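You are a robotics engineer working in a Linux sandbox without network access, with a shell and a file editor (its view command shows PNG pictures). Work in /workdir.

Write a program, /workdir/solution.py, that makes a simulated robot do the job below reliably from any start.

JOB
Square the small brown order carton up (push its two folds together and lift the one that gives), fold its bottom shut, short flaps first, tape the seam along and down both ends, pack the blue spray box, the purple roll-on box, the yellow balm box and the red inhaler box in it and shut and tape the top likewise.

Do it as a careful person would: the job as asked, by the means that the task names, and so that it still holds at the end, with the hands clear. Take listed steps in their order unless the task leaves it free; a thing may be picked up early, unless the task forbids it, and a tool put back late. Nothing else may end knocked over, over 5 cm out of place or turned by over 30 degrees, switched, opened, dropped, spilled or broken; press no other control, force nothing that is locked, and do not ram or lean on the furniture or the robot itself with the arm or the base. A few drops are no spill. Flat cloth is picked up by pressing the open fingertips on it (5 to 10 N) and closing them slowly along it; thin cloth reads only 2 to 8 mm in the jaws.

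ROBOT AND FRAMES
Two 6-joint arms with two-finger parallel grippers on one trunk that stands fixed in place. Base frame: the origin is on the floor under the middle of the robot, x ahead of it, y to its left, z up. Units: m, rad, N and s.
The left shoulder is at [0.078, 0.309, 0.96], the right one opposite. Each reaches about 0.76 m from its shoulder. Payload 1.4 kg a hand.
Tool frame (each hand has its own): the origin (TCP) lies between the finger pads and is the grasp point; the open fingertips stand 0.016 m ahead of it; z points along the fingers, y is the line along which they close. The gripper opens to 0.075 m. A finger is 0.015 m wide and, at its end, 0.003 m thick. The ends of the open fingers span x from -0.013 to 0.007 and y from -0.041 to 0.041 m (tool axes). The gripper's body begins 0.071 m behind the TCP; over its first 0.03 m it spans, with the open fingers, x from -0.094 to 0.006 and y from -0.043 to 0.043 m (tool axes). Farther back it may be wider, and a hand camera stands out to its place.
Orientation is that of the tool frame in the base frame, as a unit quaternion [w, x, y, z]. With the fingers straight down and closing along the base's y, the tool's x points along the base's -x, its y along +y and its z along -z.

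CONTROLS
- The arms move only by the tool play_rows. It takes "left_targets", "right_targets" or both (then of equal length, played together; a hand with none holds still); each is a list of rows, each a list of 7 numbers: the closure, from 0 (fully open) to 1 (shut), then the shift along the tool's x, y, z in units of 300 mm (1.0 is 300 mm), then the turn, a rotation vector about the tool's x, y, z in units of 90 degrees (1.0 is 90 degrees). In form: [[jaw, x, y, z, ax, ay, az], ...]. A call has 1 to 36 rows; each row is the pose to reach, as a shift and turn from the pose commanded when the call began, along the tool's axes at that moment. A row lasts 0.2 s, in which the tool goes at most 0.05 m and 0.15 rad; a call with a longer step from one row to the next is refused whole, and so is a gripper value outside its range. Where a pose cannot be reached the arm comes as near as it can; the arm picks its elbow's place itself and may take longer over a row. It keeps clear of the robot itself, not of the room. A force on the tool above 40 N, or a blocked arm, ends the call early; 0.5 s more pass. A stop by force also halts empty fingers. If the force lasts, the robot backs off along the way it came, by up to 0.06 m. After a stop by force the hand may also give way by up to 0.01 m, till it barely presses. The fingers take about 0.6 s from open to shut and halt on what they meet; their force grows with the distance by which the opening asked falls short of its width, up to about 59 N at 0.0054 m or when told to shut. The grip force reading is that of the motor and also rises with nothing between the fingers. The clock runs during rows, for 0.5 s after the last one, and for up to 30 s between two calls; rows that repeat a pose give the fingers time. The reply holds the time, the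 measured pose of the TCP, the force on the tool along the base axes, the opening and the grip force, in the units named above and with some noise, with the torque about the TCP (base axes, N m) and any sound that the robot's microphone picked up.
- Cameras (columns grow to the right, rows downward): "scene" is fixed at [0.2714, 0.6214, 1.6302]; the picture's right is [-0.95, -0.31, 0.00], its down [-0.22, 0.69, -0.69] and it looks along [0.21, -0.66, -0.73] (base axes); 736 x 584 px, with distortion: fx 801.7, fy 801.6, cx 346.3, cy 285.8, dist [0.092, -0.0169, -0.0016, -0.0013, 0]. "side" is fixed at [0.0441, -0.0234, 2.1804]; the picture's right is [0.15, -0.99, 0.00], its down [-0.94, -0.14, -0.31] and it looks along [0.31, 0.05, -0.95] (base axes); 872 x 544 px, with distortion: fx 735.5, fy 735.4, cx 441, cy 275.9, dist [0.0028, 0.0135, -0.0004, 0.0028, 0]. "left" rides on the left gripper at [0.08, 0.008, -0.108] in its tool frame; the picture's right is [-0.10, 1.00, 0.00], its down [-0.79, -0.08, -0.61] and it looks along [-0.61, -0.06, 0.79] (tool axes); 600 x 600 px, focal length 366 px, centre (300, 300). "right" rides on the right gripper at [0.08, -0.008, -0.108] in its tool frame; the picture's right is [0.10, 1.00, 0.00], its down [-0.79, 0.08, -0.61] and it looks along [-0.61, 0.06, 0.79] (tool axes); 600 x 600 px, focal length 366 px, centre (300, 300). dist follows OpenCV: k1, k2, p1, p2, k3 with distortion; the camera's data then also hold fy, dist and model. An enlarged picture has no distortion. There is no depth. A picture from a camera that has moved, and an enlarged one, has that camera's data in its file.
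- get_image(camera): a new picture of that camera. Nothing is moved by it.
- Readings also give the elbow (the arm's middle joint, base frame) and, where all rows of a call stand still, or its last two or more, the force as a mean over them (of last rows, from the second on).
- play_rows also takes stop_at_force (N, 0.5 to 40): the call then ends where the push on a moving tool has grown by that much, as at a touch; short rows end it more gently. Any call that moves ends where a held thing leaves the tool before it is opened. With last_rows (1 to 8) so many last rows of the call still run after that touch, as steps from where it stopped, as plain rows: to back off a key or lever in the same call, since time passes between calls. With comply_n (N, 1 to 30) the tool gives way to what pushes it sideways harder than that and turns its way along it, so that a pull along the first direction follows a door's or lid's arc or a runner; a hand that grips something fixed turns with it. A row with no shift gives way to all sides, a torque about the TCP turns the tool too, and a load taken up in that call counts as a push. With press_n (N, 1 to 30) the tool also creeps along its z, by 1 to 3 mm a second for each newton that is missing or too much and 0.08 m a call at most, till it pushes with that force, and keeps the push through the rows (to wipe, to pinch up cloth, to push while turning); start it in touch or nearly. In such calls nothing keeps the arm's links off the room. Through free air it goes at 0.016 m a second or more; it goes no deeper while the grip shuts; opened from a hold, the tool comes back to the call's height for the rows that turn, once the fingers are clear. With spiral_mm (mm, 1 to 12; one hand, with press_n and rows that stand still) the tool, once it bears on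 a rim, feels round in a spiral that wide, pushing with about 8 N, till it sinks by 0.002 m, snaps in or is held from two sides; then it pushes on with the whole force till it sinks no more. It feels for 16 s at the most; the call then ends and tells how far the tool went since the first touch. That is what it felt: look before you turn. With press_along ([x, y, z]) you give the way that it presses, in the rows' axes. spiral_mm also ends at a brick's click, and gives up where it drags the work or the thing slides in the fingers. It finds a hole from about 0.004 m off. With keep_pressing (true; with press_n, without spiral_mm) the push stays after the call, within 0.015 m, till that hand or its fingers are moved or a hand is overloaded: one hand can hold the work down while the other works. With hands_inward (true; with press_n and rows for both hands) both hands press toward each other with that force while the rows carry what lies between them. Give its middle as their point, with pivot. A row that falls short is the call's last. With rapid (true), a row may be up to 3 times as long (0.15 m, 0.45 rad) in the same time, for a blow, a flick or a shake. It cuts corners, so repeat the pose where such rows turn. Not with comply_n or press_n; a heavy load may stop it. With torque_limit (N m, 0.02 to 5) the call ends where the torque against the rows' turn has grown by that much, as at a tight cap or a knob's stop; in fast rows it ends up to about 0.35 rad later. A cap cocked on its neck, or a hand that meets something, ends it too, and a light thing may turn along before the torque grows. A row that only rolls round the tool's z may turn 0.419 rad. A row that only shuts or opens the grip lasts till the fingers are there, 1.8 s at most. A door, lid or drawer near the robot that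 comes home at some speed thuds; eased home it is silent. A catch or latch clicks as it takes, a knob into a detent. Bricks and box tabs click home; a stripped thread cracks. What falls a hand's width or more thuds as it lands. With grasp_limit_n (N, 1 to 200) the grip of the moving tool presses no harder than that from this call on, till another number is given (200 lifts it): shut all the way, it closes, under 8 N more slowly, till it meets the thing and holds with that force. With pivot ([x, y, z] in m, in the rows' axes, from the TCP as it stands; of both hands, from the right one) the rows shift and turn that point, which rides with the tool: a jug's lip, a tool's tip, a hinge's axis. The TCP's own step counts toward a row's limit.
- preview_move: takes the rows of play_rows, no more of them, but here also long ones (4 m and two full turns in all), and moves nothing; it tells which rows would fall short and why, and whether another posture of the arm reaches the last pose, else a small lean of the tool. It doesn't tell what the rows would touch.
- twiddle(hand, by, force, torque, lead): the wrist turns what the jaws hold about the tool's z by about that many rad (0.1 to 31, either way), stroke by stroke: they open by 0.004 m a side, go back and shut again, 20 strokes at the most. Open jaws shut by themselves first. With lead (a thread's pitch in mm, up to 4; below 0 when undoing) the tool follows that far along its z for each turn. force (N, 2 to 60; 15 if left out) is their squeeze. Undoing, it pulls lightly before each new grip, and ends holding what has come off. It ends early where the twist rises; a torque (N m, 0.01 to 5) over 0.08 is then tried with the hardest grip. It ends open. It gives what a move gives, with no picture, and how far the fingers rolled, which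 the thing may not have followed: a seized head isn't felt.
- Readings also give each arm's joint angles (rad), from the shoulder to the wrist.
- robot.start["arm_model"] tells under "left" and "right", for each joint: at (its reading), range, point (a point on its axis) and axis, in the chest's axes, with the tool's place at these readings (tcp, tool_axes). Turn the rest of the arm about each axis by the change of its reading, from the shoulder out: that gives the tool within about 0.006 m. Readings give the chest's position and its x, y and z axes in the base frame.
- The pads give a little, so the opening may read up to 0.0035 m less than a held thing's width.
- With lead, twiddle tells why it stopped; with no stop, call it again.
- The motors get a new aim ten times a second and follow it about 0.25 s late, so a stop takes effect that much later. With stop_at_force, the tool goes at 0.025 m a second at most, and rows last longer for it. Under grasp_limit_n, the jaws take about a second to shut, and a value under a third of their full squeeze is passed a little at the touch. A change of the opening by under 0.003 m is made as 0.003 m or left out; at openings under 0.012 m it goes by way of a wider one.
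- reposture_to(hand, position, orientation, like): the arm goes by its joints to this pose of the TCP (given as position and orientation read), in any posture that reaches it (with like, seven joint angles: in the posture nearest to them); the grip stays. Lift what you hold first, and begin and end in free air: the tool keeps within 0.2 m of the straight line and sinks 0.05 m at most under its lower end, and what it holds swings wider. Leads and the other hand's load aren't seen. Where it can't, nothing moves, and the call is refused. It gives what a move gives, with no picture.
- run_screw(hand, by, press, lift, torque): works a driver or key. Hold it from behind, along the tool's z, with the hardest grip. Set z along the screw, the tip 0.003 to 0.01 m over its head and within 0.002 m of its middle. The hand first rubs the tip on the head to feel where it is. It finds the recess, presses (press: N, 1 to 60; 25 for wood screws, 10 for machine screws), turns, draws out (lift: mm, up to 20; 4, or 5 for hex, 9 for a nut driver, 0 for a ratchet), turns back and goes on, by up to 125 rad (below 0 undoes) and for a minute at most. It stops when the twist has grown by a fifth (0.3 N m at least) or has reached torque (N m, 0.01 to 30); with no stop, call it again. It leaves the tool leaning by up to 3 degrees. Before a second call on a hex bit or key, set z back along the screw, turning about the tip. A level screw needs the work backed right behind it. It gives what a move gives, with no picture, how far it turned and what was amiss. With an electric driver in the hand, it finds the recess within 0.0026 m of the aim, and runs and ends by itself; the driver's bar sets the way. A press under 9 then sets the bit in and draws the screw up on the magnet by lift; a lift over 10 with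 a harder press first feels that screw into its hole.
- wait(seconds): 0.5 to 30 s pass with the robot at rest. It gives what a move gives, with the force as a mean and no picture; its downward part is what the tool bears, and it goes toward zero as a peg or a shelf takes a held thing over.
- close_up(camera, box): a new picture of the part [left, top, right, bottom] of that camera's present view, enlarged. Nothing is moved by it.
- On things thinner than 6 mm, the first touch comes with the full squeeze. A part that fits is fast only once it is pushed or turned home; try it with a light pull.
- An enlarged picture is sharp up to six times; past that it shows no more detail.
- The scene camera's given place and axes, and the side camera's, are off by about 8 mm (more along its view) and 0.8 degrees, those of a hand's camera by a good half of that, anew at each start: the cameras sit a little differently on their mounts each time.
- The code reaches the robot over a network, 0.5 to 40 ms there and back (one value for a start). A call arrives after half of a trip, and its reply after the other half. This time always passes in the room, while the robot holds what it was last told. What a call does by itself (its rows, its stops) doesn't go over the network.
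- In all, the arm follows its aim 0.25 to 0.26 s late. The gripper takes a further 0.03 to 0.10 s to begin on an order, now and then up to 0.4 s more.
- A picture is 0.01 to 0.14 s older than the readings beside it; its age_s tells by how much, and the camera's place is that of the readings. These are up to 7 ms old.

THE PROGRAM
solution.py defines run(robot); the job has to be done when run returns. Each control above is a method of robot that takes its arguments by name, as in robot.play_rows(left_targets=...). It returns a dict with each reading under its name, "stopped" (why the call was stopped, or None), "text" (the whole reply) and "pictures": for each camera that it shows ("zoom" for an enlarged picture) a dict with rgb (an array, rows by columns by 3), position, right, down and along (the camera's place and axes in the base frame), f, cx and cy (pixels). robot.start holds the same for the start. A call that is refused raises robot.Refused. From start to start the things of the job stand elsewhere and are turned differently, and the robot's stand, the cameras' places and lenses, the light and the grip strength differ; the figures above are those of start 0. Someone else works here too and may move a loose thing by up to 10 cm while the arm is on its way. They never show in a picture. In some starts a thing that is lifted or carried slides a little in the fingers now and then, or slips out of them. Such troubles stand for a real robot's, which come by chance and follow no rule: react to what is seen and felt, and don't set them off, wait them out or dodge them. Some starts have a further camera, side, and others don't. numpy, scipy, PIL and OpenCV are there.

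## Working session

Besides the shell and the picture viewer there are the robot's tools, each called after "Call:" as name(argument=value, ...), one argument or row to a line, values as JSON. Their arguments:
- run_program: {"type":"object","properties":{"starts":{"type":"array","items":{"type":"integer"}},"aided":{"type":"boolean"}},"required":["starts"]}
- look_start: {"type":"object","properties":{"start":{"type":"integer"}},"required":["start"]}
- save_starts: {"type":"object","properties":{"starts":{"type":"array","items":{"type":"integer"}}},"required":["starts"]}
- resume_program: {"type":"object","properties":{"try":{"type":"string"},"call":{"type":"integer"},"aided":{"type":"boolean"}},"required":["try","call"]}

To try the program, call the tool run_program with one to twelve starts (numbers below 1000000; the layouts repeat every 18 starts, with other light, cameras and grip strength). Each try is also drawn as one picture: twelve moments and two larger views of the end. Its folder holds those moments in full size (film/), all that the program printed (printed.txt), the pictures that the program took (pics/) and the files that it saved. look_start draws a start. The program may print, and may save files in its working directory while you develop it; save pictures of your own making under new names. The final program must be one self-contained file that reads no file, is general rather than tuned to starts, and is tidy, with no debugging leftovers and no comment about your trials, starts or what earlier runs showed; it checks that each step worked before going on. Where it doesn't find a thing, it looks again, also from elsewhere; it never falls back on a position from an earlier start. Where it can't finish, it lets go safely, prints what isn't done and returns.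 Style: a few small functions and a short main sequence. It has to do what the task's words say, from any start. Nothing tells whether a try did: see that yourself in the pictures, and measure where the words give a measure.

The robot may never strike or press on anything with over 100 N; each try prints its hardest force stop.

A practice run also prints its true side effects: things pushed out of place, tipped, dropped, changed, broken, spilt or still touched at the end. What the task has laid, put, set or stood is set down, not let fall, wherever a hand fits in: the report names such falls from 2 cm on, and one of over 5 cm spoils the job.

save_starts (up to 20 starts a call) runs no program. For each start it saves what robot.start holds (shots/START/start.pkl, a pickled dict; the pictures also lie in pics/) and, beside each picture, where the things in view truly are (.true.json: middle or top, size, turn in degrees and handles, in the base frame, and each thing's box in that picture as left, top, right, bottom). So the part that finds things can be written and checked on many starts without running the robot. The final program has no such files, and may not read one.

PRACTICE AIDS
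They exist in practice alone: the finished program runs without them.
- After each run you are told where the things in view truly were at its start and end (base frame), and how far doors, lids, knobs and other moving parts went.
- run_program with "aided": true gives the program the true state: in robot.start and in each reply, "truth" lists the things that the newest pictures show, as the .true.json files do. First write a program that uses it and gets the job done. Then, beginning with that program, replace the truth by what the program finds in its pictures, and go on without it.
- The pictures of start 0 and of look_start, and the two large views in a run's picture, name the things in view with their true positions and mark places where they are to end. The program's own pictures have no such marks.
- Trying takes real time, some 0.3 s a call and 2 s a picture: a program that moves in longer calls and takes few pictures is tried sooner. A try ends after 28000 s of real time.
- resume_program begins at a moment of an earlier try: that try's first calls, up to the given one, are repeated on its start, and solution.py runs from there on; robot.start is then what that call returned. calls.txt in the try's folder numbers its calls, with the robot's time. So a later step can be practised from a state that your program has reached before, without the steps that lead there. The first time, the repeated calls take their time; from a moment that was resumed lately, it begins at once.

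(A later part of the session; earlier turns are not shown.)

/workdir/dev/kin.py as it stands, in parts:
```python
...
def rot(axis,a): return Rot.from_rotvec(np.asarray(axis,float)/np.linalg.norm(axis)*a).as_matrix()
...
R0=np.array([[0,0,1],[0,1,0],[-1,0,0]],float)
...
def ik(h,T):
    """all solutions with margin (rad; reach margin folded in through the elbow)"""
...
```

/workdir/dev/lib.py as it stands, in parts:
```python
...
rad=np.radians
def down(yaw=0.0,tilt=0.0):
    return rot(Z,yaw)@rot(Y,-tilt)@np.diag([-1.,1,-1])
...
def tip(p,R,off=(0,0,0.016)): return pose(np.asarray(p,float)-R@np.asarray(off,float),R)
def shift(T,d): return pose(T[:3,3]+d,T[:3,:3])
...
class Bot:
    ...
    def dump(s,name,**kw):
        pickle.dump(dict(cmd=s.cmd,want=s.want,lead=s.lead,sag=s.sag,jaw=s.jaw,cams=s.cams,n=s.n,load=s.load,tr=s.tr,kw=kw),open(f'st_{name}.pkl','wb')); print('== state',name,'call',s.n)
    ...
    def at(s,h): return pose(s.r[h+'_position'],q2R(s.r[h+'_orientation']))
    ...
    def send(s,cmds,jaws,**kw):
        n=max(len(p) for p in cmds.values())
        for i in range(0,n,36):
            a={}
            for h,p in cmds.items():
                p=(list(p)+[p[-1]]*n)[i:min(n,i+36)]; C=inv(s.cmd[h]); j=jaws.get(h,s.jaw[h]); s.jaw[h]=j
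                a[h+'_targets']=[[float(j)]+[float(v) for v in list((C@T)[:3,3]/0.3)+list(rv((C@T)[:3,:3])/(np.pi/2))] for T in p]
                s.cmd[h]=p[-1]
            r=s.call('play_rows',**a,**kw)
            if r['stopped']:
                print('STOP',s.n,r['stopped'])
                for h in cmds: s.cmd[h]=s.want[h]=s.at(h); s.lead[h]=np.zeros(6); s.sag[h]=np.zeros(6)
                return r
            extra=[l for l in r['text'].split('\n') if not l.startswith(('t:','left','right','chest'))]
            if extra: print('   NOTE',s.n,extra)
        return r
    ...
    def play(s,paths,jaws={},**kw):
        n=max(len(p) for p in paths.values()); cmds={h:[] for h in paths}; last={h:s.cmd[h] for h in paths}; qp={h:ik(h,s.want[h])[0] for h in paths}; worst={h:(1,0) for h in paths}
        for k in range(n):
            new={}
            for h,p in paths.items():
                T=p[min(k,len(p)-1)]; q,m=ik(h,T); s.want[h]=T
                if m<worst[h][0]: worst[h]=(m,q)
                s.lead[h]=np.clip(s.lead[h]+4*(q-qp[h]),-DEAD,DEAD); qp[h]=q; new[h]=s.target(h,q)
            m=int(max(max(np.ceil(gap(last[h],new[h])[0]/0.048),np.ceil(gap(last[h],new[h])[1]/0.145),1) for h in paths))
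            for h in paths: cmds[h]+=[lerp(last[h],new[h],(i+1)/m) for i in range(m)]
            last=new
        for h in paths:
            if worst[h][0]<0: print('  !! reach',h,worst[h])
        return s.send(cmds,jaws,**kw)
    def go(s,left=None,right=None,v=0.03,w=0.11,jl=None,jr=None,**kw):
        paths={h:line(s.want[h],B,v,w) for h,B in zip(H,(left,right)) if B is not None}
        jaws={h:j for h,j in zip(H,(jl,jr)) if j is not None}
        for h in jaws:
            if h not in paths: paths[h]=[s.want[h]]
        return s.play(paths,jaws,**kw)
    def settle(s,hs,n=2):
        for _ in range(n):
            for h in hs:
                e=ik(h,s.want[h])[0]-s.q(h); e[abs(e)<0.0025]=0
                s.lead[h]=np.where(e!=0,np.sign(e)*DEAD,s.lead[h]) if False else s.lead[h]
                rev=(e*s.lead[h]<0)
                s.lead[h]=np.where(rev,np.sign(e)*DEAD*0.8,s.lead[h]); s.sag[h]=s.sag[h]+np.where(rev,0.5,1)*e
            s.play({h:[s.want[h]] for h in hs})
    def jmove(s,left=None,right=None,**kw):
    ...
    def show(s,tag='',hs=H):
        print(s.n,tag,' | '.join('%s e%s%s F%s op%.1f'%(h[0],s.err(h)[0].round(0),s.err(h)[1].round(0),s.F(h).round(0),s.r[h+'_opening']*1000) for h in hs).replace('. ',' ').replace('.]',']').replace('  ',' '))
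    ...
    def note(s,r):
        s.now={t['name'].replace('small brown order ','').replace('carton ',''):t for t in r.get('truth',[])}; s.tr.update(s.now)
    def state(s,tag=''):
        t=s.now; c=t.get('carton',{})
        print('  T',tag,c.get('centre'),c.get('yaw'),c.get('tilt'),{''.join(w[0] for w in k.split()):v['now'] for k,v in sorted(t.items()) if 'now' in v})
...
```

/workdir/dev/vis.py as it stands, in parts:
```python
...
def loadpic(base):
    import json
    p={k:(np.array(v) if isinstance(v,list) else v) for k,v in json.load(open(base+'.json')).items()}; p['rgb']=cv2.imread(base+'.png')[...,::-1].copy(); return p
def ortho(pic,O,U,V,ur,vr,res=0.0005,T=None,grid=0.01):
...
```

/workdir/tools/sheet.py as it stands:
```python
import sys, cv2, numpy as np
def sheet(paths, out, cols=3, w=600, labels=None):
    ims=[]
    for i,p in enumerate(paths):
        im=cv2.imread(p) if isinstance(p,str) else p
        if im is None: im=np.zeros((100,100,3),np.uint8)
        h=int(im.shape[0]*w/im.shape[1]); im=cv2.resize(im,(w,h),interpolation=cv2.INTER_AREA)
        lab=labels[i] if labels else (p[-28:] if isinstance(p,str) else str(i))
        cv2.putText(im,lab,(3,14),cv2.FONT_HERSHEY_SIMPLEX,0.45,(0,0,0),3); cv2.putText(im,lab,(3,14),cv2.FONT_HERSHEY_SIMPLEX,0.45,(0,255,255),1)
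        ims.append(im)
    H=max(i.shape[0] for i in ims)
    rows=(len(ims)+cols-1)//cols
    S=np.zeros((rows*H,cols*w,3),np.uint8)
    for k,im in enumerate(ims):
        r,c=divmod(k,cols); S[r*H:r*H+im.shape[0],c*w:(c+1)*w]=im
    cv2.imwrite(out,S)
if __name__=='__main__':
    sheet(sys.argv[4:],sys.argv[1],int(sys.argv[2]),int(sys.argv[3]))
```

Call:
run_program(
  starts=[5],
  aided=true,
)

```text
start 5: the program ran to its end; ended at 35 s after 27 calls; force stops 0; side effects: order carton is still touched; order carton right is still touched; order carton left is still touched; order pack is still touched; picture: runs/007_start5/film.png
truly, at the start (base frame, m): small brown order carton middle [0.41, -0.115, 0.742], turned -90.0 degrees; blue spray box middle [0.401, 0.316, 0.757], turned -85.0 degrees; small brown order carton inside top [0.363, -0.115, 0.818], turned -90.0 degrees; purple roll-on box middle [0.379, 0.197, 0.781], turned 0.0 degrees; yellow balm box middle [0.437, 0.1, 0.757], turned 107.0 degrees; red inhaler box middle [0.293, 0.035, 0.757], turned 3.0 degrees; small brown order carton left bottom flap middle [0.323, -0.09, 0.748], turned to 0.0 degrees (shut 90.0, open 0.0); small brown order carton front bottom flap middle [0.319, -0.115, 0.742], turned to 0.0 degrees (shut 90.0, open 0.0); small brown order carton left wall middle [0.41, -0.09, 0.748], turned to 2.0 degrees (shut 90.0, open 0.0); small brown order carton back bottom flap middle [0.319, -0.265, 0.751], turned to 0.0 degrees (shut 90.0, open 0.0); small brown order carton back wall middle [0.41, -0.265, 0.751], turned to 178.0 degrees (shut 90.0, open 0.0); small brown order carton right bottom flap middle [0.323, -0.29, 0.744], turned to -0.0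 degrees (shut 90.0, open 0.0); small brown order carton left top flap middle [0.497, -0.09, 0.748], turned to 0.0 degrees (shut 90.0, open 0.0); small brown order carton right wall middle [0.41, -0.29, 0.744], turned to 2.0 degrees (shut 90.0, open 0.0); small brown order carton front top flap middle [0.501, -0.115, 0.742], turned to 0.0 degrees (shut 90.0, open 0.0); small brown order carton back top flap middle [0.501, -0.265, 0.751], turned to 0.0 degrees (shut 90.0, open 0.0)
truly, at the end (base frame, m): small brown order carton middle [0.418, -0.101, 0.779], turned -90.0 degrees; blue spray box middle [0.401, 0.316, 0.757], turned -85.0 degrees; small brown order carton inside top [0.372, -0.073, 0.851], turned -90.0 degrees; purple roll-on box middle [0.379, 0.197, 0.781], turned 0.0 degrees; yellow balm box middle [0.437, 0.107, 0.757], turned 107.0 degrees; red inhaler box middle [0.293, 0.035, 0.757], turned 3.0 degrees; small brown order carton left wall middle [0.418, -0.075, 0.776], turned to 2.0 degrees (shut 90.0, open 0.0); small brown order carton right wall middle [0.417, -0.263, 0.846], turned to 2.0 degrees (shut 90.0, open 0.0); small brown order carton back wall middle [0.417, -0.237, 0.843], turned to 178.0 degrees (shut 90.0, open 0.0); small brown order carton left top flap middle [0.505, -0.076, 0.775], turned to 0.0 degrees (shut 90.0, open 0.0); small brown order carton right top flap middle [0.504, -0.264, 0.845], turned to -0.0 degrees (shut 90.0, open 0.0); small brown order carton left bottom flap middle [0.33, -0.075, 0.777], turned to 0.0 degrees (shut 90.0, open 0.0); small brown order carton right bottom flap middle [0.329, -0.262, 0.847], turned to -0.0 degrees (shut 90.0, open 0.0); small brown order carton front top flap middle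 [0.509, -0.102, 0.778], turned to 0.1 degrees (shut 90.0, open 0.0); small brown order carton back top flap middle [0.508, -0.238, 0.841], turned to 0.0 degrees (shut 90.0, open 0.0); small brown order carton front bottom flap middle [0.326, -0.1, 0.78], turned to 0.0 degrees (shut 90.0, open 0.0)
truly, parts that move: small brown order carton left bottom flap turns from 90 (shut) to 0 (open) degrees: 0 at the start, 0 to 0 on the way, 0 at the end; small brown order carton front bottom flap turns from 90 (shut) to 0 (open) degrees: 0 at the start, 0 to 0 on the way, 0 at the end; small brown order carton left wall turns from 90 (shut) to 0 (open) degrees: 2 at the start, 2 to 2 on the way, 2 at the end; small brown order carton back bottom flap turns from 90 (shut) to 0 (open) degrees: 0 at the start, 0 to 0 on the way, 0 at the end; small brown order carton back wall turns from 90 (shut) to 0 (open) degrees: 178 at the start, 178 to 178 on the way, 178 at the end; small brown order carton right bottom flap turns from 90 (shut) to 0 (open) degrees: -0 at the start, -0 to -0 on the way, -0 at the end; small brown order carton left top flap turns from 90 (shut) to 0 (open) degrees: 0 at the start, 0 to 0 on the way, 0 at the end; small brown order carton right wall turns from 90 (shut) to 0 (open) degrees: 2 at the start, 2 to 2 on the way, 2 at the end
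  T  [0.41, -0.115, 0.742] -90.0 0 {'btf': 0.0, 'bw': 178.0, 'ftf': 0.0, 'lbf': 0.0, 'ltf': 0.0, 'lw': 2.0, 'rbf': -0.0, 'rtf': -0.0, 'rw': 2.0}
8 push l e[ 6 -4 10][-2 -1 -0] F[-6 5 8] op0.0 | r e[ 2 -9 -0][-1 -1 -0] F[ 4 -8 -1] op0.0
  T  [0.41, -0.115, 0.742] -90.0 0 {'bbf': 0.0, 'btf': 0.0, 'bw': 178.0, 'ftf': 0.0, 'lbf': 0.0, 'ltf': 0.0, 'lw': 2.0, 'rbf': -0.0, 'rtf': -0.0, 'rw': 2.0}
== state push call 9
10 5 l e[ 6 -4 10][-2 -1 0] F[-6 5 8] op0.0 | r e[ 2 -10 -10][-1 -1 -0] F[ 5 -8 -5] op0.0
  T  [0.41, -0.115, 0.742] -90.0 0 {'bbf': 0.0, 'btf': 0.0, 'bw': 178.0, 'ftf': 0.0, 'lbf': 0.0, 'ltf': 0.0, 'lw': 2.0, 'rbf': -0.0, 'rtf': -0.0, 'rw': 2.0}
12 10 l e[ 6 -4 10][-2 -1 0] F[-6 5 9] op0.0 | r e[ 3 -11 -9][-2 -1 -0] F[ 6 -7 -3] op0.0
  T  [0.41, -0.115, 0.745] -90.0 2 {'bbf': 0.0, 'btf': 0.0, 'bw': 178.0, 'ftf': 0.0, 'lbf': 0.0, 'ltf': 0.0, 'lw': 2.0, 'rbf': -0.0, 'rtf': -0.0, 'rw': 2.0}
14 20 l e[ 6 -4 10][-2 -1 0] F[-6 6 9] op0.0 | r e[ 4 -19 -9][-3 -2 -0] F[ 5 -10 -4] op0.0
  T  [0.411, -0.115, 0.752] -90.0 6 {'bbf': 0.0, 'btf': 0.0, 'bw': 178.0, 'ftf': 0.0, 'lbf': 0.0, 'ltf': 0.0, 'lw': 2.0, 'rbf': -0.0, 'rtf': -0.0, 'rw': 2.0}
16 35 l e[ 6 -3 10][-2 -1 0] F[-6 5 9] op0.0 | r e[ 7 -27 -9][-4 -3 -0] F[ 5 -11 -2] op0.0
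  T  [0.412, -0.113, 0.761] -89.0 11 {'bbf': 0.0, 'btf': 0.0, 'bw': 178.0, 'ftf': 0.0, 'lbf': 0.0, 'ltf': 0.0, 'lw': 2.0, 'rbf': -0.0, 'rtf': -0.0, 'rw': 2.0}
18 50 l e[ 7 -2 10][-1 -1 0] F[-6 6 10] op0.0 | r e[ 10 -41 -8][-7 -4 -0] F[ 5 -14  1] op0.0
  T  [0.413, -0.11, 0.768] -89.0 16 {'bbf': 0.0, 'btf': 0.0, 'bw': 178.0, 'ftf': 0.0, 'lbf': 0.0, 'ltf': 0.0, 'lw': 2.0, 'rbf': -0.0, 'rtf': -0.0, 'rw': 2.0}
20 70 l e[7 2 9][-1 -0 1] F[-5 7 11] op0.0 | r e[ 23 -64 -6][-12 -7 -1] F[ 6 -20  5] op0.0
  T  [0.421, -0.103, 0.776] -87.0 20 {'btf': 0.0, 'bw': 178.0, 'fbf': 0.0, 'ftf': 0.0, 'lbf': 0.0, 'ltf': 0.0, 'lw': 2.0, 'rbf': -0.0, 'rtf': -0.0, 'rw': 2.0}
22 90 l e[7 2 9][-0 -0 1] F[-4 6 11] op0.0 | r e[ 46 -98 -0][-19 -13 -3] F[ 5 -26  8] op0.0
  T  [0.429, -0.101, 0.78] -83.0 22 {'btf': 0.0, 'bw': 178.0, 'fbf': 0.0, 'ftf': 0.0, 'lbf': 0.0, 'ltf': 0.0, 'lw': 2.0, 'rbf': -0.0, 'rtf': -0.0, 'rw': 2.0}
== state square call 23
  T  [0.418, -0.101, 0.779] -90.0 21 {'btf': 0.0, 'bw': 178.0, 'fbf': 0.0, 'ftf': 0.1, 'lbf': 0.0, 'ltf': 0.0, 'lw': 2.0, 'rbf': -0.0, 'rtf': -0.0, 'rw': 2.0}
  T  [0.418, -0.101, 0.779] -90.0 22 {'btf': 0.0, 'bw': 178.0, 'fbf': 0.0, 'ftf': 0.1, 'lbf': 0.0, 'ltf': 0.0, 'lw': 2.0, 'rbf': -0.0, 'rtf': -0.0, 'rw': 2.0}
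```

```bash
cd /workdir; head -9 runs/007_start5/printed.txt; python3 tools/sheet.py v/a.png 3 600 runs/007_start5/my_{a1,b3,b6}.png
```

```text
[ 0.     -0.5736 -0.8192] [-0.      0.5736 -0.8192]
(array([0.4606, 0.8984, 1.6226, 0.3188, 1.0312, 0.5446]), np.float64(0.9962717928809015)) (array([-0.438 ,  1.0199,  1.3695,  1.0409,  1.0246, -0.5193]), np.float64(0.49502539188809336))
2 above l e[ 0 -0 -0][ 0 0 -0] F[-6 2 0] op0.0 | r e[-1 -5 -0][-2 1 -1] F[-8 4 -1] op0.0
3 near l e[-1 -3 7][-1 0 0] F[ 1 -0 4] op0.0 | r e[-4 -2 1][ 0 0 -0] F[ 0 -1 2] op0.0
5 settled l e[ 2 -2 5][-1 -0 0] F[-1 0 7] op0.0 | r e[ 3 -0 -0][-0 -1 0] F[-7 3 2] op0.0
6 down l e[ 4 -8 17][-3 -1 -1] F[-3 1 12] op0.0 | r e[2 2 9][ 0 -0 -0] F[-4 1 6] op0.0
  T  [0.41, -0.115, 0.742] -90.0 0 {'btf': 0.0, 'bw': 178.0, 'ftf': 0.0, 'lbf': 0.0, 'ltf': 0.0, 'lw': 2.0, 'rbf': -0.0, 'rtf': -0.0, 'rw': 2.0}
8 push l e[ 6 -4 10][-2 -1 -0] F[-6 5 8] op0.0 | r e[ 2 -9 -0][-1 -1 -0] F[ 4 -8 -1] op0.0
  T  [0.41, -0.115, 0.742] -90.0 0 {'bbf': 0.0, 'btf': 0.0, 'bw': 178.0, 'ftf': 0.0, 'lbf': 0.0, 'ltf': 0.0, 'lw': 2.0, 'rbf': -0.0, 'rtf': -0.0, 'rw': 2.0}
```

View /workdir/v/a.png

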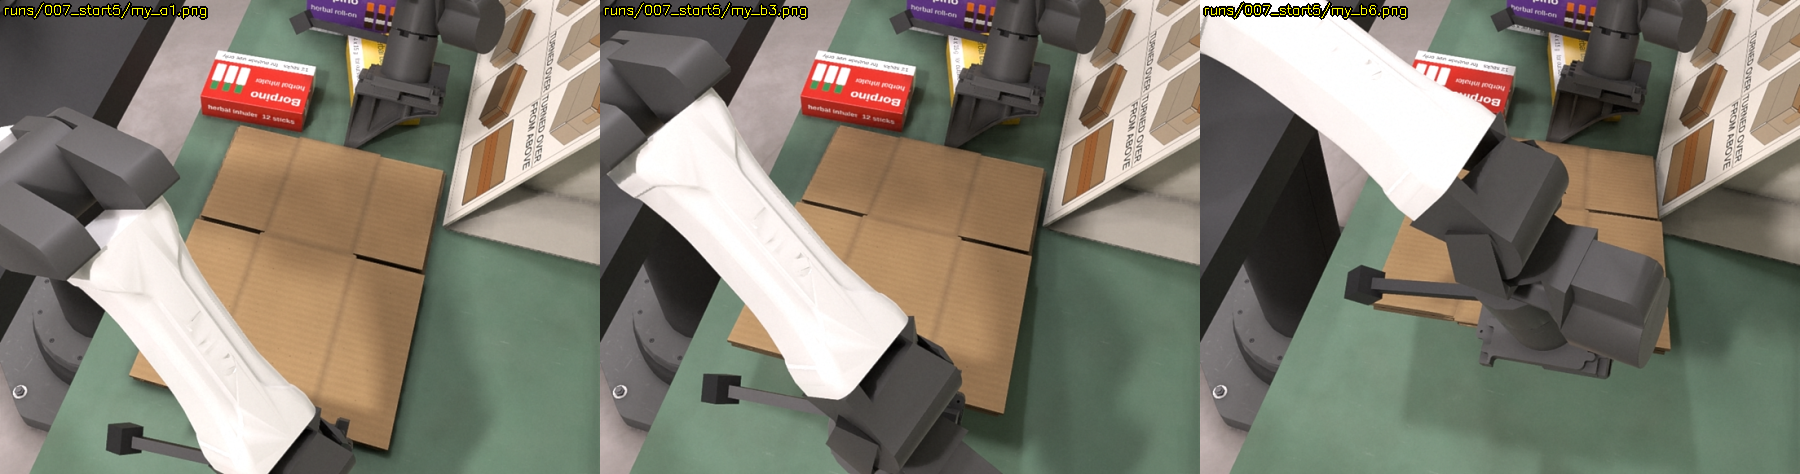

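```bash
cd /workdir; cat > /tmp/a.py <<'EOF'
import sys; sys.path.insert(0,'/workdir/dev'); sys.path.insert(0,'/workdir/tools')
from lib import *
ims=[]
for s in (1,8):
    pic=loadpic(f'/workdir/shots/{s}/pics/000_side')
    ims.append(ortho(pic,[0,0,0.74],-Y,X,(-0.5,0.9),(-0.1,0.95),0.0015,grid=0.02))
cv2.imwrite('/workdir/v/a.png',np.hstack(ims))
EOF
python3 /tmp/a.py
```

```text
(no output)
```

View /workdir/v/a.png

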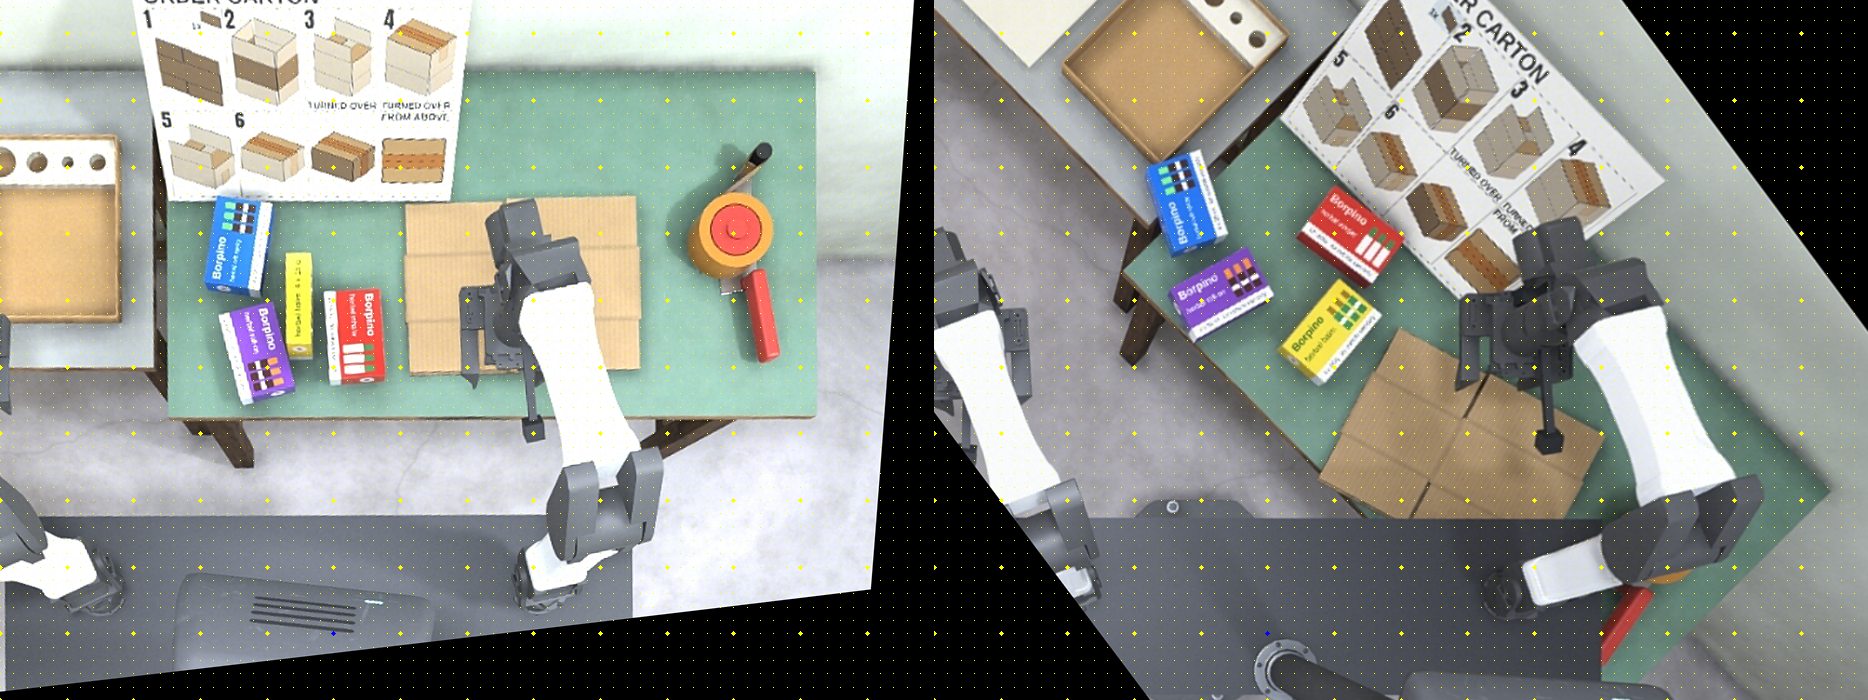

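```bash
cd /workdir
cat > solution.py <<'EOF'
import sys; sys.path.insert(0,'/workdir/dev')
from lib import *
def run(robot):
    b=Bot(robot); b.note(robot.start)
    c=b.tr['carton']; a=rad(c['yaw']); u=np.array([np.cos(a),np.sin(a),0]); w=np.cross(Z,u); A=np.array(c['centre'])-0.1*u; A[2]=0.74
    RL=rot(w,rad(-35))@down(a+np.pi/2); RR=rot(w,rad(35))@down(a+np.pi/2)
    L0=tip(A-0.015*u,RL); R0=tip(A+0.365*u,RR)
    print(ik('left',L0),ik('right',R0))
    b.go(jl=1,jr=1)
    b.jmove(left=shift(L0,0.12*Z),right=shift(R0,0.12*Z))
    b.go(left=shift(L0,0.015*Z),right=shift(R0,0.015*Z),v=0.02)
    b.go(left=shift(L0,-0.008*Z),right=shift(R0,-0.008*Z),v=0.003); b.show('down')
    L0=shift(L0,Z*(b.at('left')[2,3]-L0[2,3])); R0=shift(R0,Z*(b.at('right')[2,3]-R0[2,3]))
    C=A+0.175*u
    for hl,hr in [(0.0,0.005),(0.0,0.008),(0.002,0.002)]:
        b.go(left=shift(L0,0.015*Z),right=shift(R0,0.015*Z),v=0.01)
        b.go(left=shift(L0,hl*Z),right=shift(R0,hr*Z),v=0.003); b.settle(H); b.show(('set',hl,hr))
        for d in (0.02,0.035,0.05,0.065):
            b.go(left=shift(L0,hl*Z+d*u),right=shift(R0,hr*Z-d*u),v=0.005); b.show(d)
            b.pic('side'); b.state()
        b.go(right=shift(b.want['right'],0.03*Z),v=0.005); b.show('lift'); b.pic('side'); b.state()
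        if b.now.get('left wall',{}).get('now',0)>6: break
        b.go(right=shift(b.want['right'],-0.03*Z),v=0.005)
        b.go(left=shift(L0,hl*Z),right=shift(R0,hr*Z),v=0.01); b.pic('side'); b.state('released')
    b.dump('x')
EOF
```

```text
(no output)
```

Call:
run_program(
  starts=[7],
  aided=true,
)

```text
start 7: the program ran to its end; ended at 57 s after 55 calls; force stops 0; side effects: none; picture: runs/008_start7/film.png
truly, at the start (base frame, m): small brown order carton middle [0.409, -0.214, 0.742], turned -117.0 degrees; blue spray box middle [0.337, 0.266, 0.757], turned -126.0 degrees; small brown order carton inside top [0.367, -0.193, 0.818], turned -117.0 degrees; purple roll-on box middle [0.43, 0.162, 0.757], turned -11.0 degrees; yellow balm box middle [0.491, 0.012, 0.757], turned -78.0 degrees; red inhaler box middle [0.409, 0.048, 0.781], turned -91.0 degrees; small brown order carton left bottom flap middle [0.342, -0.152, 0.748], turned to 0.0 degrees (shut 90.0, open 0.0); small brown order carton left wall middle [0.42, -0.192, 0.748], turned to 2.0 degrees (shut 90.0, open 0.0); small brown order carton front bottom flap middle [0.327, -0.172, 0.742], turned to 0.0 degrees (shut 90.0, open 0.0); small brown order carton back wall middle [0.34, -0.347, 0.751], turned to 178.0 degrees (shut 90.0, open 0.0); small brown order carton back bottom flap middle [0.259, -0.305, 0.751], turned to 0.0 degrees (shut 90.0, open 0.0); small brown order carton left top flap middle [0.498, -0.232, 0.748], turned to 0.0 degrees (shut 90.0, open 0.0); small brown order carton front top flap middle [0.49, -0.256, 0.742], turned to 0.0 degrees (shut 90.0, open 0.0); small brown order carton back top flap middle [0.421, -0.389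, 0.751], turned to 0.0 degrees (shut 90.0, open 0.0); brown gift tray middle [0.5, 0.45, 0.755], turned -90.0 degrees; red tape gun middle [0.449, -0.571, 0.769], turned 10.0 degrees
truly, at the end (base frame, m): small brown order carton middle [0.423, -0.214, 0.742], turned -111.0 degrees; blue spray box middle [0.337, 0.266, 0.757], turned -126.0 degrees; small brown order carton inside top [0.379, -0.197, 0.818], turned -111.0 degrees; purple roll-on box middle [0.43, 0.162, 0.757], turned -11.0 degrees; yellow balm box middle [0.491, 0.015, 0.757], turned -78.0 degrees; red inhaler box middle [0.409, 0.048, 0.781], turned -91.0 degrees; small brown order carton right wall middle [0.36, -0.377, 0.744], turned to 2.0 degrees (shut 90.0, open 0.0); small brown order carton right bottom flap middle [0.279, -0.346, 0.744], turned to 0.0 degrees (shut 90.0, open 0.0); small brown order carton left wall middle [0.432, -0.19, 0.748], turned to 2.0 degrees (shut 90.0, open 0.0); small brown order carton left bottom flap middle [0.35, -0.159, 0.748], turned to 0.0 degrees (shut 90.0, open 0.0); small brown order carton back wall middle [0.369, -0.354, 0.751], turned to 178.0 degrees (shut 90.0, open 0.0); small brown order carton back bottom flap middle [0.284, -0.321, 0.751], turned to 0.0 degrees (shut 90.0, open 0.0); small brown order carton front bottom flap middle [0.338, -0.181, 0.742], turned to 0.1 degrees (shut 90.0, open 0.0); small brown order carton left top flap middle [0.514, -0.222, 0.748], turned to 0.1 degrees (shut 90.0, open 0.0); small brown order carton back top flap middle [0.455, -0.386, 0.751], turned to 0.0 degrees (shut 90.0, open 0.0); small brown order carton front top flap middle [0.508, -0.246, 0.742], turned to 0.1 degrees (shut 90.0, open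 0.0)
truly, parts that move: small brown order carton left bottom flap turns from 90 (shut) to 0 (open) degrees: 0 at the start, 0 to 0 on the way, 0 at the end; small brown order carton left wall turns from 90 (shut) to 0 (open) degrees: 2 at the start, 2 to 2 on the way, 2 at the end; small brown order carton front bottom flap turns from 90 (shut) to 0 (open) degrees: 0 at the start, 0 to 0.1 on the way, 0.1 at the end; small brown order carton back wall turns from 90 (shut) to 0 (open) degrees: 178 at the start, 178 to 178 on the way, 178 at the end; small brown order carton back bottom flap turns from 90 (shut) to 0 (open) degrees: 0 at the start, 0 to 0 on the way, 0 at the end; small brown order carton left top flap turns from 90 (shut) to 0 (open) degrees: 0 at the start, 0 to 0.2 on the way, 0.1 at the end; small brown order carton front top flap turns from 90 (shut) to 0 (open) degrees: 0 at the start, 0 to 0.1 on the way, 0.1 at the end; small brown order carton back top flap turns from 90 (shut) to 0 (open) degrees: 0 at the start, 0 to 0 on the way, 0 at the end
([0.6064, 1.5406, 0.2402, 1.2667, 0.9663, 0.1646]))
  !! reach left (np.float64(-0.505678002076505), array([0.6064, 1.5589, 0.2402, 1.2484, 0.9663, 0.1646]))
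  !! reach left (np.float64(-0.505678002076505), array([0.6064, 1.5589, 0.2402, 1.2484, 0.9663, 0.1646]))
42 ('set', 0.002, 0.002) l e[-54 35 -12][-0 5 1] F[ 5 2 25] op0.0 | r e[-1 -0 0][ 0 0 -0] F[ 1 1 -2] op0.0
  !! reach left (np.float64(-0.5191547278885644), array([0.6397, 1.5593, 0.2402, 1.2253, 0.9698, 0.2047]))
STOP 43 stopped in row 4 (left hand): the arm was blocked (hand on something outside); the commanded pose is now the measured one
43 0.02 l e[0 0 0][0 0 0] F[ 0 -0 0] op0.0 | r e[0 0 0][0 0 0] F[-0 1 -0] op0.0
  T  [0.423, -0.194, 0.742] -114.0 0 {'bbf': 0.0, 'btf': 0.0, 'bw': 178.0, 'fbf': 0.1, 'ftf': 0.0, 'lbf': 0.0, 'ltf': 0.1, 'lw': 2.0}
  !! reach left (np.float64(-0.5338055564179556), array([0.6643, 1.5596, 0.2402, 1.2083, 0.9729, 0.2343]))
   NOTE 45 ['stops so far: 1']
45 0.035 l e[-22 45 14][ 2 -4 1] F[-1 8 3] op0.0 | r e[-3 -2 -1][-0 0 1] F[ 0 -6 -2] op0.0
  T  [0.43, -0.205, 0.745] -114.0 1 {'bbf': 0.0, 'btf': 0.0, 'bw': 178.0, 'fbf': 0.1, 'ftf': 0.0, 'lbf': 0.0, 'ltf': 0.1, 'lw': 2.0}
  !! reach left (np.float64(-0.55232601917521), array([0.6888, 1.5599, 0.2402, 1.1915, 0.9763, 0.2635]))
   NOTE 47 ['stops so far: 1']
47 0.05 l e[-30 70 -19][ 6 -1 1] F[10 3 0] op0.0 | r e[ -9 -15 -1][-3 1 1] F[ -2 -12  0] op0.0
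  T  [0.433, -0.209, 0.744] -115.0 1 {'bbf': 0.0, 'btf': 0.0, 'bw': 178.0, 'fbf': 0.1, 'ftf': 0.1, 'lbf': 0.0, 'ltf': 0.1, 'lw': 2.0}
  !! reach left (np.float64(-0.5746846371359715), array([0.7129, 1.5603, 0.2402, 1.1751, 0.9801, 0.2923]))
   NOTE 49 ['stops so far: 1']
49 0.065 l e[-6 68 1][ 4 -6 3] F[10 6 -0] op0.0 | r e[-14 -28 -1][-6 2 1] F[ -4 -14  2] op0.0
  T  [0.433, -0.209, 0.742] -115.0 0 {'bbf': 0.0, 'btf': 0.0, 'bw': 178.0, 'fbf': 0.1, 'ftf': 0.1, 'lbf': 0.0, 'ltf': 0.1, 'lw': 2.0}
   NOTE 51 ['stops so far: 1']
51 lift l e[-8 67 0][ 4 -5 3] F[10 4 0] op0.0 | r e[ 1 -34 -11][-9 -0 1] F[-3 -8 -4] op0.0
  T  [0.437, -0.21, 0.747] -112.0 3 {'bbf': 0.0, 'btf': 0.0, 'bw': 178.0, 'fbf': 0.1, 'ftf': 0.1, 'lbf': 0.0, 'ltf': 0.1, 'lw': 2.0}
   NOTE 53 ['stops so far: 1']
  !! reach left (np.float64(-0.5603929957359999), array([0.698 , 1.5601, 0.2402, 1.1852, 0.9777, 0.2746]))
   NOTE 54 ['stops so far: 1']
  T released [0.423, -0.214, 0.742] -111.0 0 {'bbf': 0.0, 'btf': 0.0, 'bw': 178.0, 'fbf': 0.1, 'ftf': 0.1, 'lbf': 0.0, 'ltf': 0.1, 'lw': 2.0}
== state x call 55
```

```bash
cd /workdir; python3 - <<'EOF'
import re
s=open('dev/lib.py').read()
s=s.replace("if worst[h][0]<0: print('  !! reach',h,worst[h])","if worst[h][0]<-0.02: raise RuntimeError(f'reach {h} {worst[h]}')")
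s=s.replace("not l.startswith(('t:','left','right','chest'))","not l.startswith(('t:','left','right','chest','stops so far'))")
open('dev/lib.py','w').write(s)
s=open('solution.py').read()
s=s.replace("rad(-35)","rad(-28)").replace("[(0.0,0.005),(0.0,0.008),(0.002,0.002)]","[(0.0005,0.005),(0.0,0.008),(0.002,0.003)]")
open('solution.py','w').write(s)
EOF
cat > /tmp/a.py <<'EOF'
import sys; sys.path.insert(0,'/workdir/dev')
from lib import *
a=rad(-71); u=np.array([np.cos(a),np.sin(a),0]); w=np.cross(Z,u); A=np.array([0.425,-0.182,0.74])-0.1*u
RL=rot(w,rad(-28))@down(a+np.pi/2); RR=rot(w,rad(35))@down(a+np.pi/2)
for d in (0,0.065): print(ik('left',tip(A+(d-0.015)*u,RL)),ik('right',tip(A+(0.365-d)*u,RR)))
EOF
python3 /tmp/a.py
```

```text
(array([0.6836, 0.8539, 1.6705, 0.1929, 1.3206, 1.0694]), np.float64(0.9900844037810068)) (array([-0.3908,  1.5768,  0.2402,  1.7582,  1.1259, -0.8219]), np.float64(-0.6475740529304674))
(array([0.7527, 1.0354, 1.3021, 0.3647, 1.3495, 1.1339]), np.float64(0.7103727310519281)) (array([-0.2985,  1.575 ,  0.2402,  1.7177,  1.0889, -0.7274]), np.float64(-0.2115800449063221))
```

```bash
cd /workdir; sed -i 's/RR=rot(w,rad(35))@down(a+np.pi\/2)/RR=rot(w,rad(28))@down(a+np.pi\/2,rad(25))/' solution.py /tmp/a.py; python3 /tmp/a.py
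```

```text
(array([0.6836, 0.8539, 1.6705, 0.1929, 1.3206, 1.0694]), np.float64(0.9900844037810068)) (array([-0.471 ,  1.1685,  0.9948,  0.9937,  0.9278, -0.6973]), np.float64(0.36292620974164025))
(array([0.7527, 1.0354, 1.3021, 0.3647, 1.3495, 1.1339]), np.float64(0.7103727310519281)) (array([-0.3713,  0.9616,  1.4136,  0.7073,  0.93  , -0.5729]), np.float64(0.8285756787434495))
```

Call:
run_program(
  starts=[2],
  aided=true,
)

```text
start 2: the program ran to its end; ended at 51 s after 55 calls; force stops 0; side effects: order carton left is still touched; picture: runs/009_start2/film.png
truly, at the start (base frame, m): small brown order carton middle [0.425, -0.182, 0.742], turned -71.0 degrees; blue spray box middle [0.386, 0.195, 0.757], turned 170.0 degrees; small brown order carton inside top [0.38, -0.197, 0.818], turned -71.0 degrees; purple roll-on box middle [0.464, -0.002, 0.757], turned -177.0 degrees; yellow balm box middle [0.469, 0.087, 0.757], turned -176.0 degrees; red inhaler box middle [0.302, 0.03, 0.757], turned 37.0 degrees; small brown order carton left bottom flap middle [0.334, -0.186, 0.748], turned to 0.0 degrees (shut 90.0, open 0.0); small brown order carton front bottom flap middle [0.338, -0.211, 0.742], turned to 0.0 degrees (shut 90.0, open 0.0); small brown order carton left wall middle [0.417, -0.158, 0.748], turned to 2.0 degrees (shut 90.0, open 0.0); small brown order carton left top flap middle [0.499, -0.13, 0.748], turned to 0.0 degrees (shut 90.0, open 0.0); small brown order carton front top flap middle [0.511, -0.152, 0.742], turned to 0.0 degrees (shut 90.0, open 0.0); small brown order carton back bottom flap middle [0.387, -0.353, 0.751], turned to 0.0 degrees (shut 90.0, open 0.0); carton leaflet middle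 [0.644, 0.065, 0.873], turned -90.0 degrees; small brown order carton back wall middle [0.473, -0.323, 0.751], turned to 178.0 degrees (shut 90.0, open 0.0); small brown order carton right bottom flap middle [0.399, -0.376, 0.744], turned to -0.0 degrees (shut 90.0, open 0.0); small brown order carton right wall middle [0.481, -0.347, 0.744], turned to 2.0 degrees (shut 90.0, open 0.0)
truly, at the end (base frame, m): small brown order carton middle [0.398, -0.124, 0.742], turned -83.0 degrees; blue spray box middle [0.385, 0.198, 0.757], turned 172.0 degrees; small brown order carton inside top [0.352, -0.13, 0.818], turned -83.0 degrees; purple roll-on box middle [0.462, 0.026, 0.757], turned -173.0 degrees; yellow balm box middle [0.465, 0.109, 0.757], turned -173.0 degrees; red inhaler box middle [0.302, 0.03, 0.757], turned 37.0 degrees; small brown order carton left wall middle [0.395, -0.099, 0.748], turned to 2.0 degrees (shut 90.0, open 0.0); small brown order carton left bottom flap middle [0.308, -0.111, 0.748], turned to 0.0 degrees (shut 90.0, open 0.0); small brown order carton front bottom flap middle [0.308, -0.136, 0.742], turned to 0.0 degrees (shut 90.0, open 0.0); small brown order carton left top flap middle [0.482, -0.088, 0.748], turned to 0.0 degrees (shut 90.0, open 0.0); small brown order carton front top flap middle [0.489, -0.112, 0.742], turned to 0.1 degrees (shut 90.0, open 0.0); red tape gun middle [0.448, -0.57, 0.769], turned 10.0 degrees; small brown order carton right top flap middle [0.508, -0.286, 0.744], turned to -0.0 degrees (shut 90.0, open 0.0); small brown order carton right wall middle [0.421, -0.298, 0.744], turned to 2.0 degrees (shut 90.0, open 0.0); small brown order carton back top flap middle [0.508, -0.261, 0.751], turned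 to 0.0 degrees (shut 90.0, open 0.0); small brown order carton back wall middle [0.418, -0.273, 0.751], turned to 178.0 degrees (shut 90.0, open 0.0)
truly, parts that move: small brown order carton left bottom flap turns from 90 (shut) to 0 (open) degrees: 0 at the start, 0 to 0 on the way, 0 at the end; small brown order carton front bottom flap turns from 90 (shut) to 0 (open) degrees: 0 at the start, 0 to 0 on the way, 0 at the end; small brown order carton left wall turns from 90 (shut) to 0 (open) degrees: 2 at the start, 2 to 2 on the way, 2 at the end; small brown order carton left top flap turns from 90 (shut) to 0 (open) degrees: 0 at the start, 0 to 0 on the way, 0 at the end; small brown order carton front top flap turns from 90 (shut) to 0 (open) degrees: 0 at the start, -0.1 to 0.1 on the way, 0.1 at the end; small brown order carton back bottom flap turns from 90 (shut) to 0 (open) degrees: 0 at the start, 0 to 0 on the way, 0 at the end; small brown order carton back wall turns from 90 (shut) to 0 (open) degrees: 178 at the start, 178 to 178 on the way, 178 at the end; small brown order carton right bottom flap turns from 90 (shut) to 0 (open) degrees: -0 at the start, -0 to -0 on the way, -0 at the end
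36, 0.742] -78.0 0 {'btf': 0.0, 'bw': 178.0, 'fbf': 0.0, 'ftf': 0.1, 'lbf': 0.0, 'ltf': 0.0, 'lw': 2.0, 'rbf': -0.0, 'rtf': -0.0, 'rw': 2.0}
30 0.05 l e[7 1 1][-0 -1 0] F[-6 7 3] op0.0 | r e[-6 3 -9][ 1 1 -1] F[ 8 -6 -4] op0.0
  T  [0.412, -0.139, 0.742] -78.0 0 {'btf': 0.0, 'bw': 178.0, 'fbf': 0.0, 'ftf': 0.1, 'lbf': 0.0, 'ltf': 0.0, 'lw': 2.0, 'rbf': -0.0, 'rtf': -0.0, 'rw': 2.0}
32 0.065 l e[ 7 -0 2][-0 -1 0] F[-6 7 3] op0.0 | r e[-3 -0 -8][ 1 1 -1] F[ 7 -6 -4] op0.0
  T  [0.41, -0.134, 0.742] -78.0 0 {'btf': 0.0, 'bw': 178.0, 'fbf': 0.0, 'ftf': 0.1, 'lbf': 0.0, 'ltf': 0.0, 'lw': 2.0, 'rbf': -0.0, 'rtf': -0.0, 'rw': 2.0}
34 lift l e[ 7 -1 2][-0 -1 1] F[-6 7 2] op0.0 | r e[-2 2 -7][ 1 1 -1] F[-1 -1 -3] op0.0
  T  [0.41, -0.134, 0.742] -78.0 0 {'btf': 0.0, 'bw': 178.0, 'fbf': 0.0, 'ftf': 0.1, 'lbf': 0.0, 'ltf': 0.0, 'lw': 2.0, 'rbf': -0.0, 'rtf': -0.0, 'rw': 2.0}
  T released [0.404, -0.129, 0.742] -80.0 0 {'btf': 0.0, 'bw': 178.0, 'fbf': 0.0, 'ftf': 0.1, 'lbf': 0.0, 'ltf': 0.0, 'lw': 2.0, 'rtf': -0.0, 'rw': 2.0}
42 ('set', 0.002, 0.003) l e[ 2 -0 -1][ 0 -0 -0] F[-3 0 -1] op0.0 | r e[2 0 1][ 0 -0 -0] F[-4 4 -1] op0.0
43 0.02 l e[4 1 2][ 0 -1 0] F[-5 5 3] op0.0 | r e[ 2 -4 -3][ 0 -0 -0] F[ 9 -6 -0] op0.0
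  T  [0.404, -0.129, 0.742] -80.0 0 {'btf': 0.0, 'bw': 178.0, 'fbf': 0.0, 'ftf': 0.1, 'lbf': 0.0, 'ltf': 0.0, 'lw': 2.0, 'rtf': -0.0, 'rw': 2.0}
45 0.035 l e[5 0 1][ 0 -1 -0] F[-6 6 2] op0.0 | r e[ 0 -5 -4][-0 0 -1] F[ 8 -6 -1] op0.0
  T  [0.404, -0.129, 0.742] -80.0 0 {'btf': 0.0, 'bw': 178.0, 'fbf': 0.0, 'ftf': 0.1, 'lbf': 0.0, 'ltf': 0.0, 'lw': 2.0, 'rtf': -0.0, 'rw': 2.0}
47 0.05 l e[ 4 1 -0][ 0 -1 0] F[-7 6 2] op0.0 | r e[ 1 -7 -4][-0 0 -1] F[ 7 -7 2] op0.0
  T  [0.404, -0.129, 0.742] -80.0 0 {'btf': 0.0, 'bw': 178.0, 'fbf': 0.0, 'ftf': 0.1, 'lbf': 0.0, 'ltf': 0.0, 'lw': 2.0, 'rtf': -0.0, 'rw': 2.0}
49 0.065 l e[4 1 2][ 0 -1 -0] F[-7 7 2] op0.0 | r e[ 1 -8 -4][-1 0 -1] F[ 7 -6 -2] op0.0
  T  [0.404, -0.129, 0.742] -80.0 0 {'btf': 0.0, 'bw': 178.0, 'fbf': 0.0, 'ftf': 0.1, 'lbf': 0.0, 'ltf': 0.0, 'lw': 2.0, 'rbf': -0.0, 'rtf': -0.0, 'rw': 2.0}
51 lift l e[4 2 2][ 0 -1 0] F[-6 7 3] op0.0 | r e[-1 -1 -9][-0 1 -0] F[-0 -0 -4] op0.0
  T  [0.404, -0.129, 0.742] -80.0 0 {'btf': 0.0, 'bw': 178.0, 'fbf': 0.0, 'ftf': 0.1, 'lbf': 0.0, 'ltf': 0.0, 'lw': 2.0, 'rbf': -0.0, 'rtf': -0.0, 'rw': 2.0}
  T released [0.398, -0.124, 0.742] -83.0 0 {'btf': 0.0, 'bw': 178.0, 'fbf': 0.0, 'ftf': 0.1, 'lbf': 0.0, 'ltf': 0.0, 'lw': 2.0, 'rtf': -0.0, 'rw': 2.0}
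== state x call 55
```

```bash
cd /workdir; head -16 runs/009_start2/printed.txt | cut -c1-110; python3 tools/sheet.py v/a.png 3 620 $(ls runs/009_start2/pics/*side.png | sed -n '2p;5p;6p')
```

```text
(array([0.6836, 0.8539, 1.6705, 0.1929, 1.3206, 1.0694]), np.float64(0.9900844037810068)) (array([-0.471 ,  1.
4 down l e[ 4 -4 10][-1 -1 -0] F[ 1 -0 4] op0.0 | r e[-0 -5 13][ 0 -1 -0] F[-4 2 6] op0.0
8 ('set', 0.0005, 0.005) l e[ 0 -1 1][-0 -0 0] F[-4 3 3] op0.0 | r e[ 0 0 -1][-0 -0 -0] F[ 3 -2 1] op0.0
9 0.02 l e[ 3 0 -1][-0 -1 -0] F[-7 6 2] op0.0 | r e[-3 -0 -5][ 0 1 -0] F[ 9 -7 -2] op0.0
  T  [0.423, -0.178, 0.742] -71.0 0 {'bbf': 0.0, 'bw': 178.0, 'fbf': 0.0, 'ftf': 0.0, 'lbf': 0.0, 'ltf': 0.0, 
11 0.035 l e[ 2 -1 2][-0 -1 -0] F[-5 6 3] op0.0 | r e[-1 -5 -5][-1 1 -0] F[ 8 -8 -2] op0.0
  T  [0.422, -0.168, 0.742] -71.0 0 {'bbf': 0.0, 'bw': 178.0, 'fbf': 0.0, 'ftf': -0.0, 'lbf': 0.0, 'ltf': 0.0,
13 0.05 l e[ 2 -0 1][-0 -1 -0] F[-6 6 2] op0.0 | r e[ 1 -12 -6][-3 0 -1] F[ 7 -7 -2] op0.0
  T  [0.421, -0.162, 0.742] -72.0 0 {'bbf': 0.0, 'bw': 178.0, 'fbf': 0.0, 'ftf': -0.0, 'lbf': 0.0, 'ltf': 0.0,
15 0.065 l e[ 3 -0 1][-0 -1 -0] F[-6 7 2] op0.0 | r e[ -0 -13 -6][-3 0 -1] F[ 7 -8 0] op0.0
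  T  [0.42, -0.148, 0.742] -73.0 0 {'bbf': 0.0, 'bw': 178.0, 'fbf': 0.0, 'ftf': 0.0, 'lbf': 0.0, 'ltf': 0.0, '
17 lift l e[ 5 -2 6][-1 -1 -0] F[-4 7 8] op0.0 | r e[ 3 -14 -14][-4 -0 -1] F[ 1 -4 -6] op0.0
  T  [0.422, -0.15, 0.748] -72.0 3 {'bbf': 0.0, 'bw': 178.0, 'fbf': 0.0, 'ftf': -0.1, 'lbf': 0.0, 'ltf': 0.0, 
  T released [0.41, -0.134, 0.742] -78.0 0 {'btf': 0.0, 'bw': 178.0, 'fbf': 0.0, 'ftf': 0.1, 'lbf': 0.0, 'ltf'
25 ('set', 0.0, 0.008) l e[ 1 -1 -1][ 0 -0 -0] F[-6 4 3] op0.0 | r e[-3 3 -3][ 1 1 -0] F[ 6 -4 -0] op0.0
26 0.02 l e[ 6 -1 0][ 0 -1 0] F[-5 5 2] op0.0 | r e[-6 3 -8][ 1 1 -1] F[ 8 -6 -3] op0.0
```

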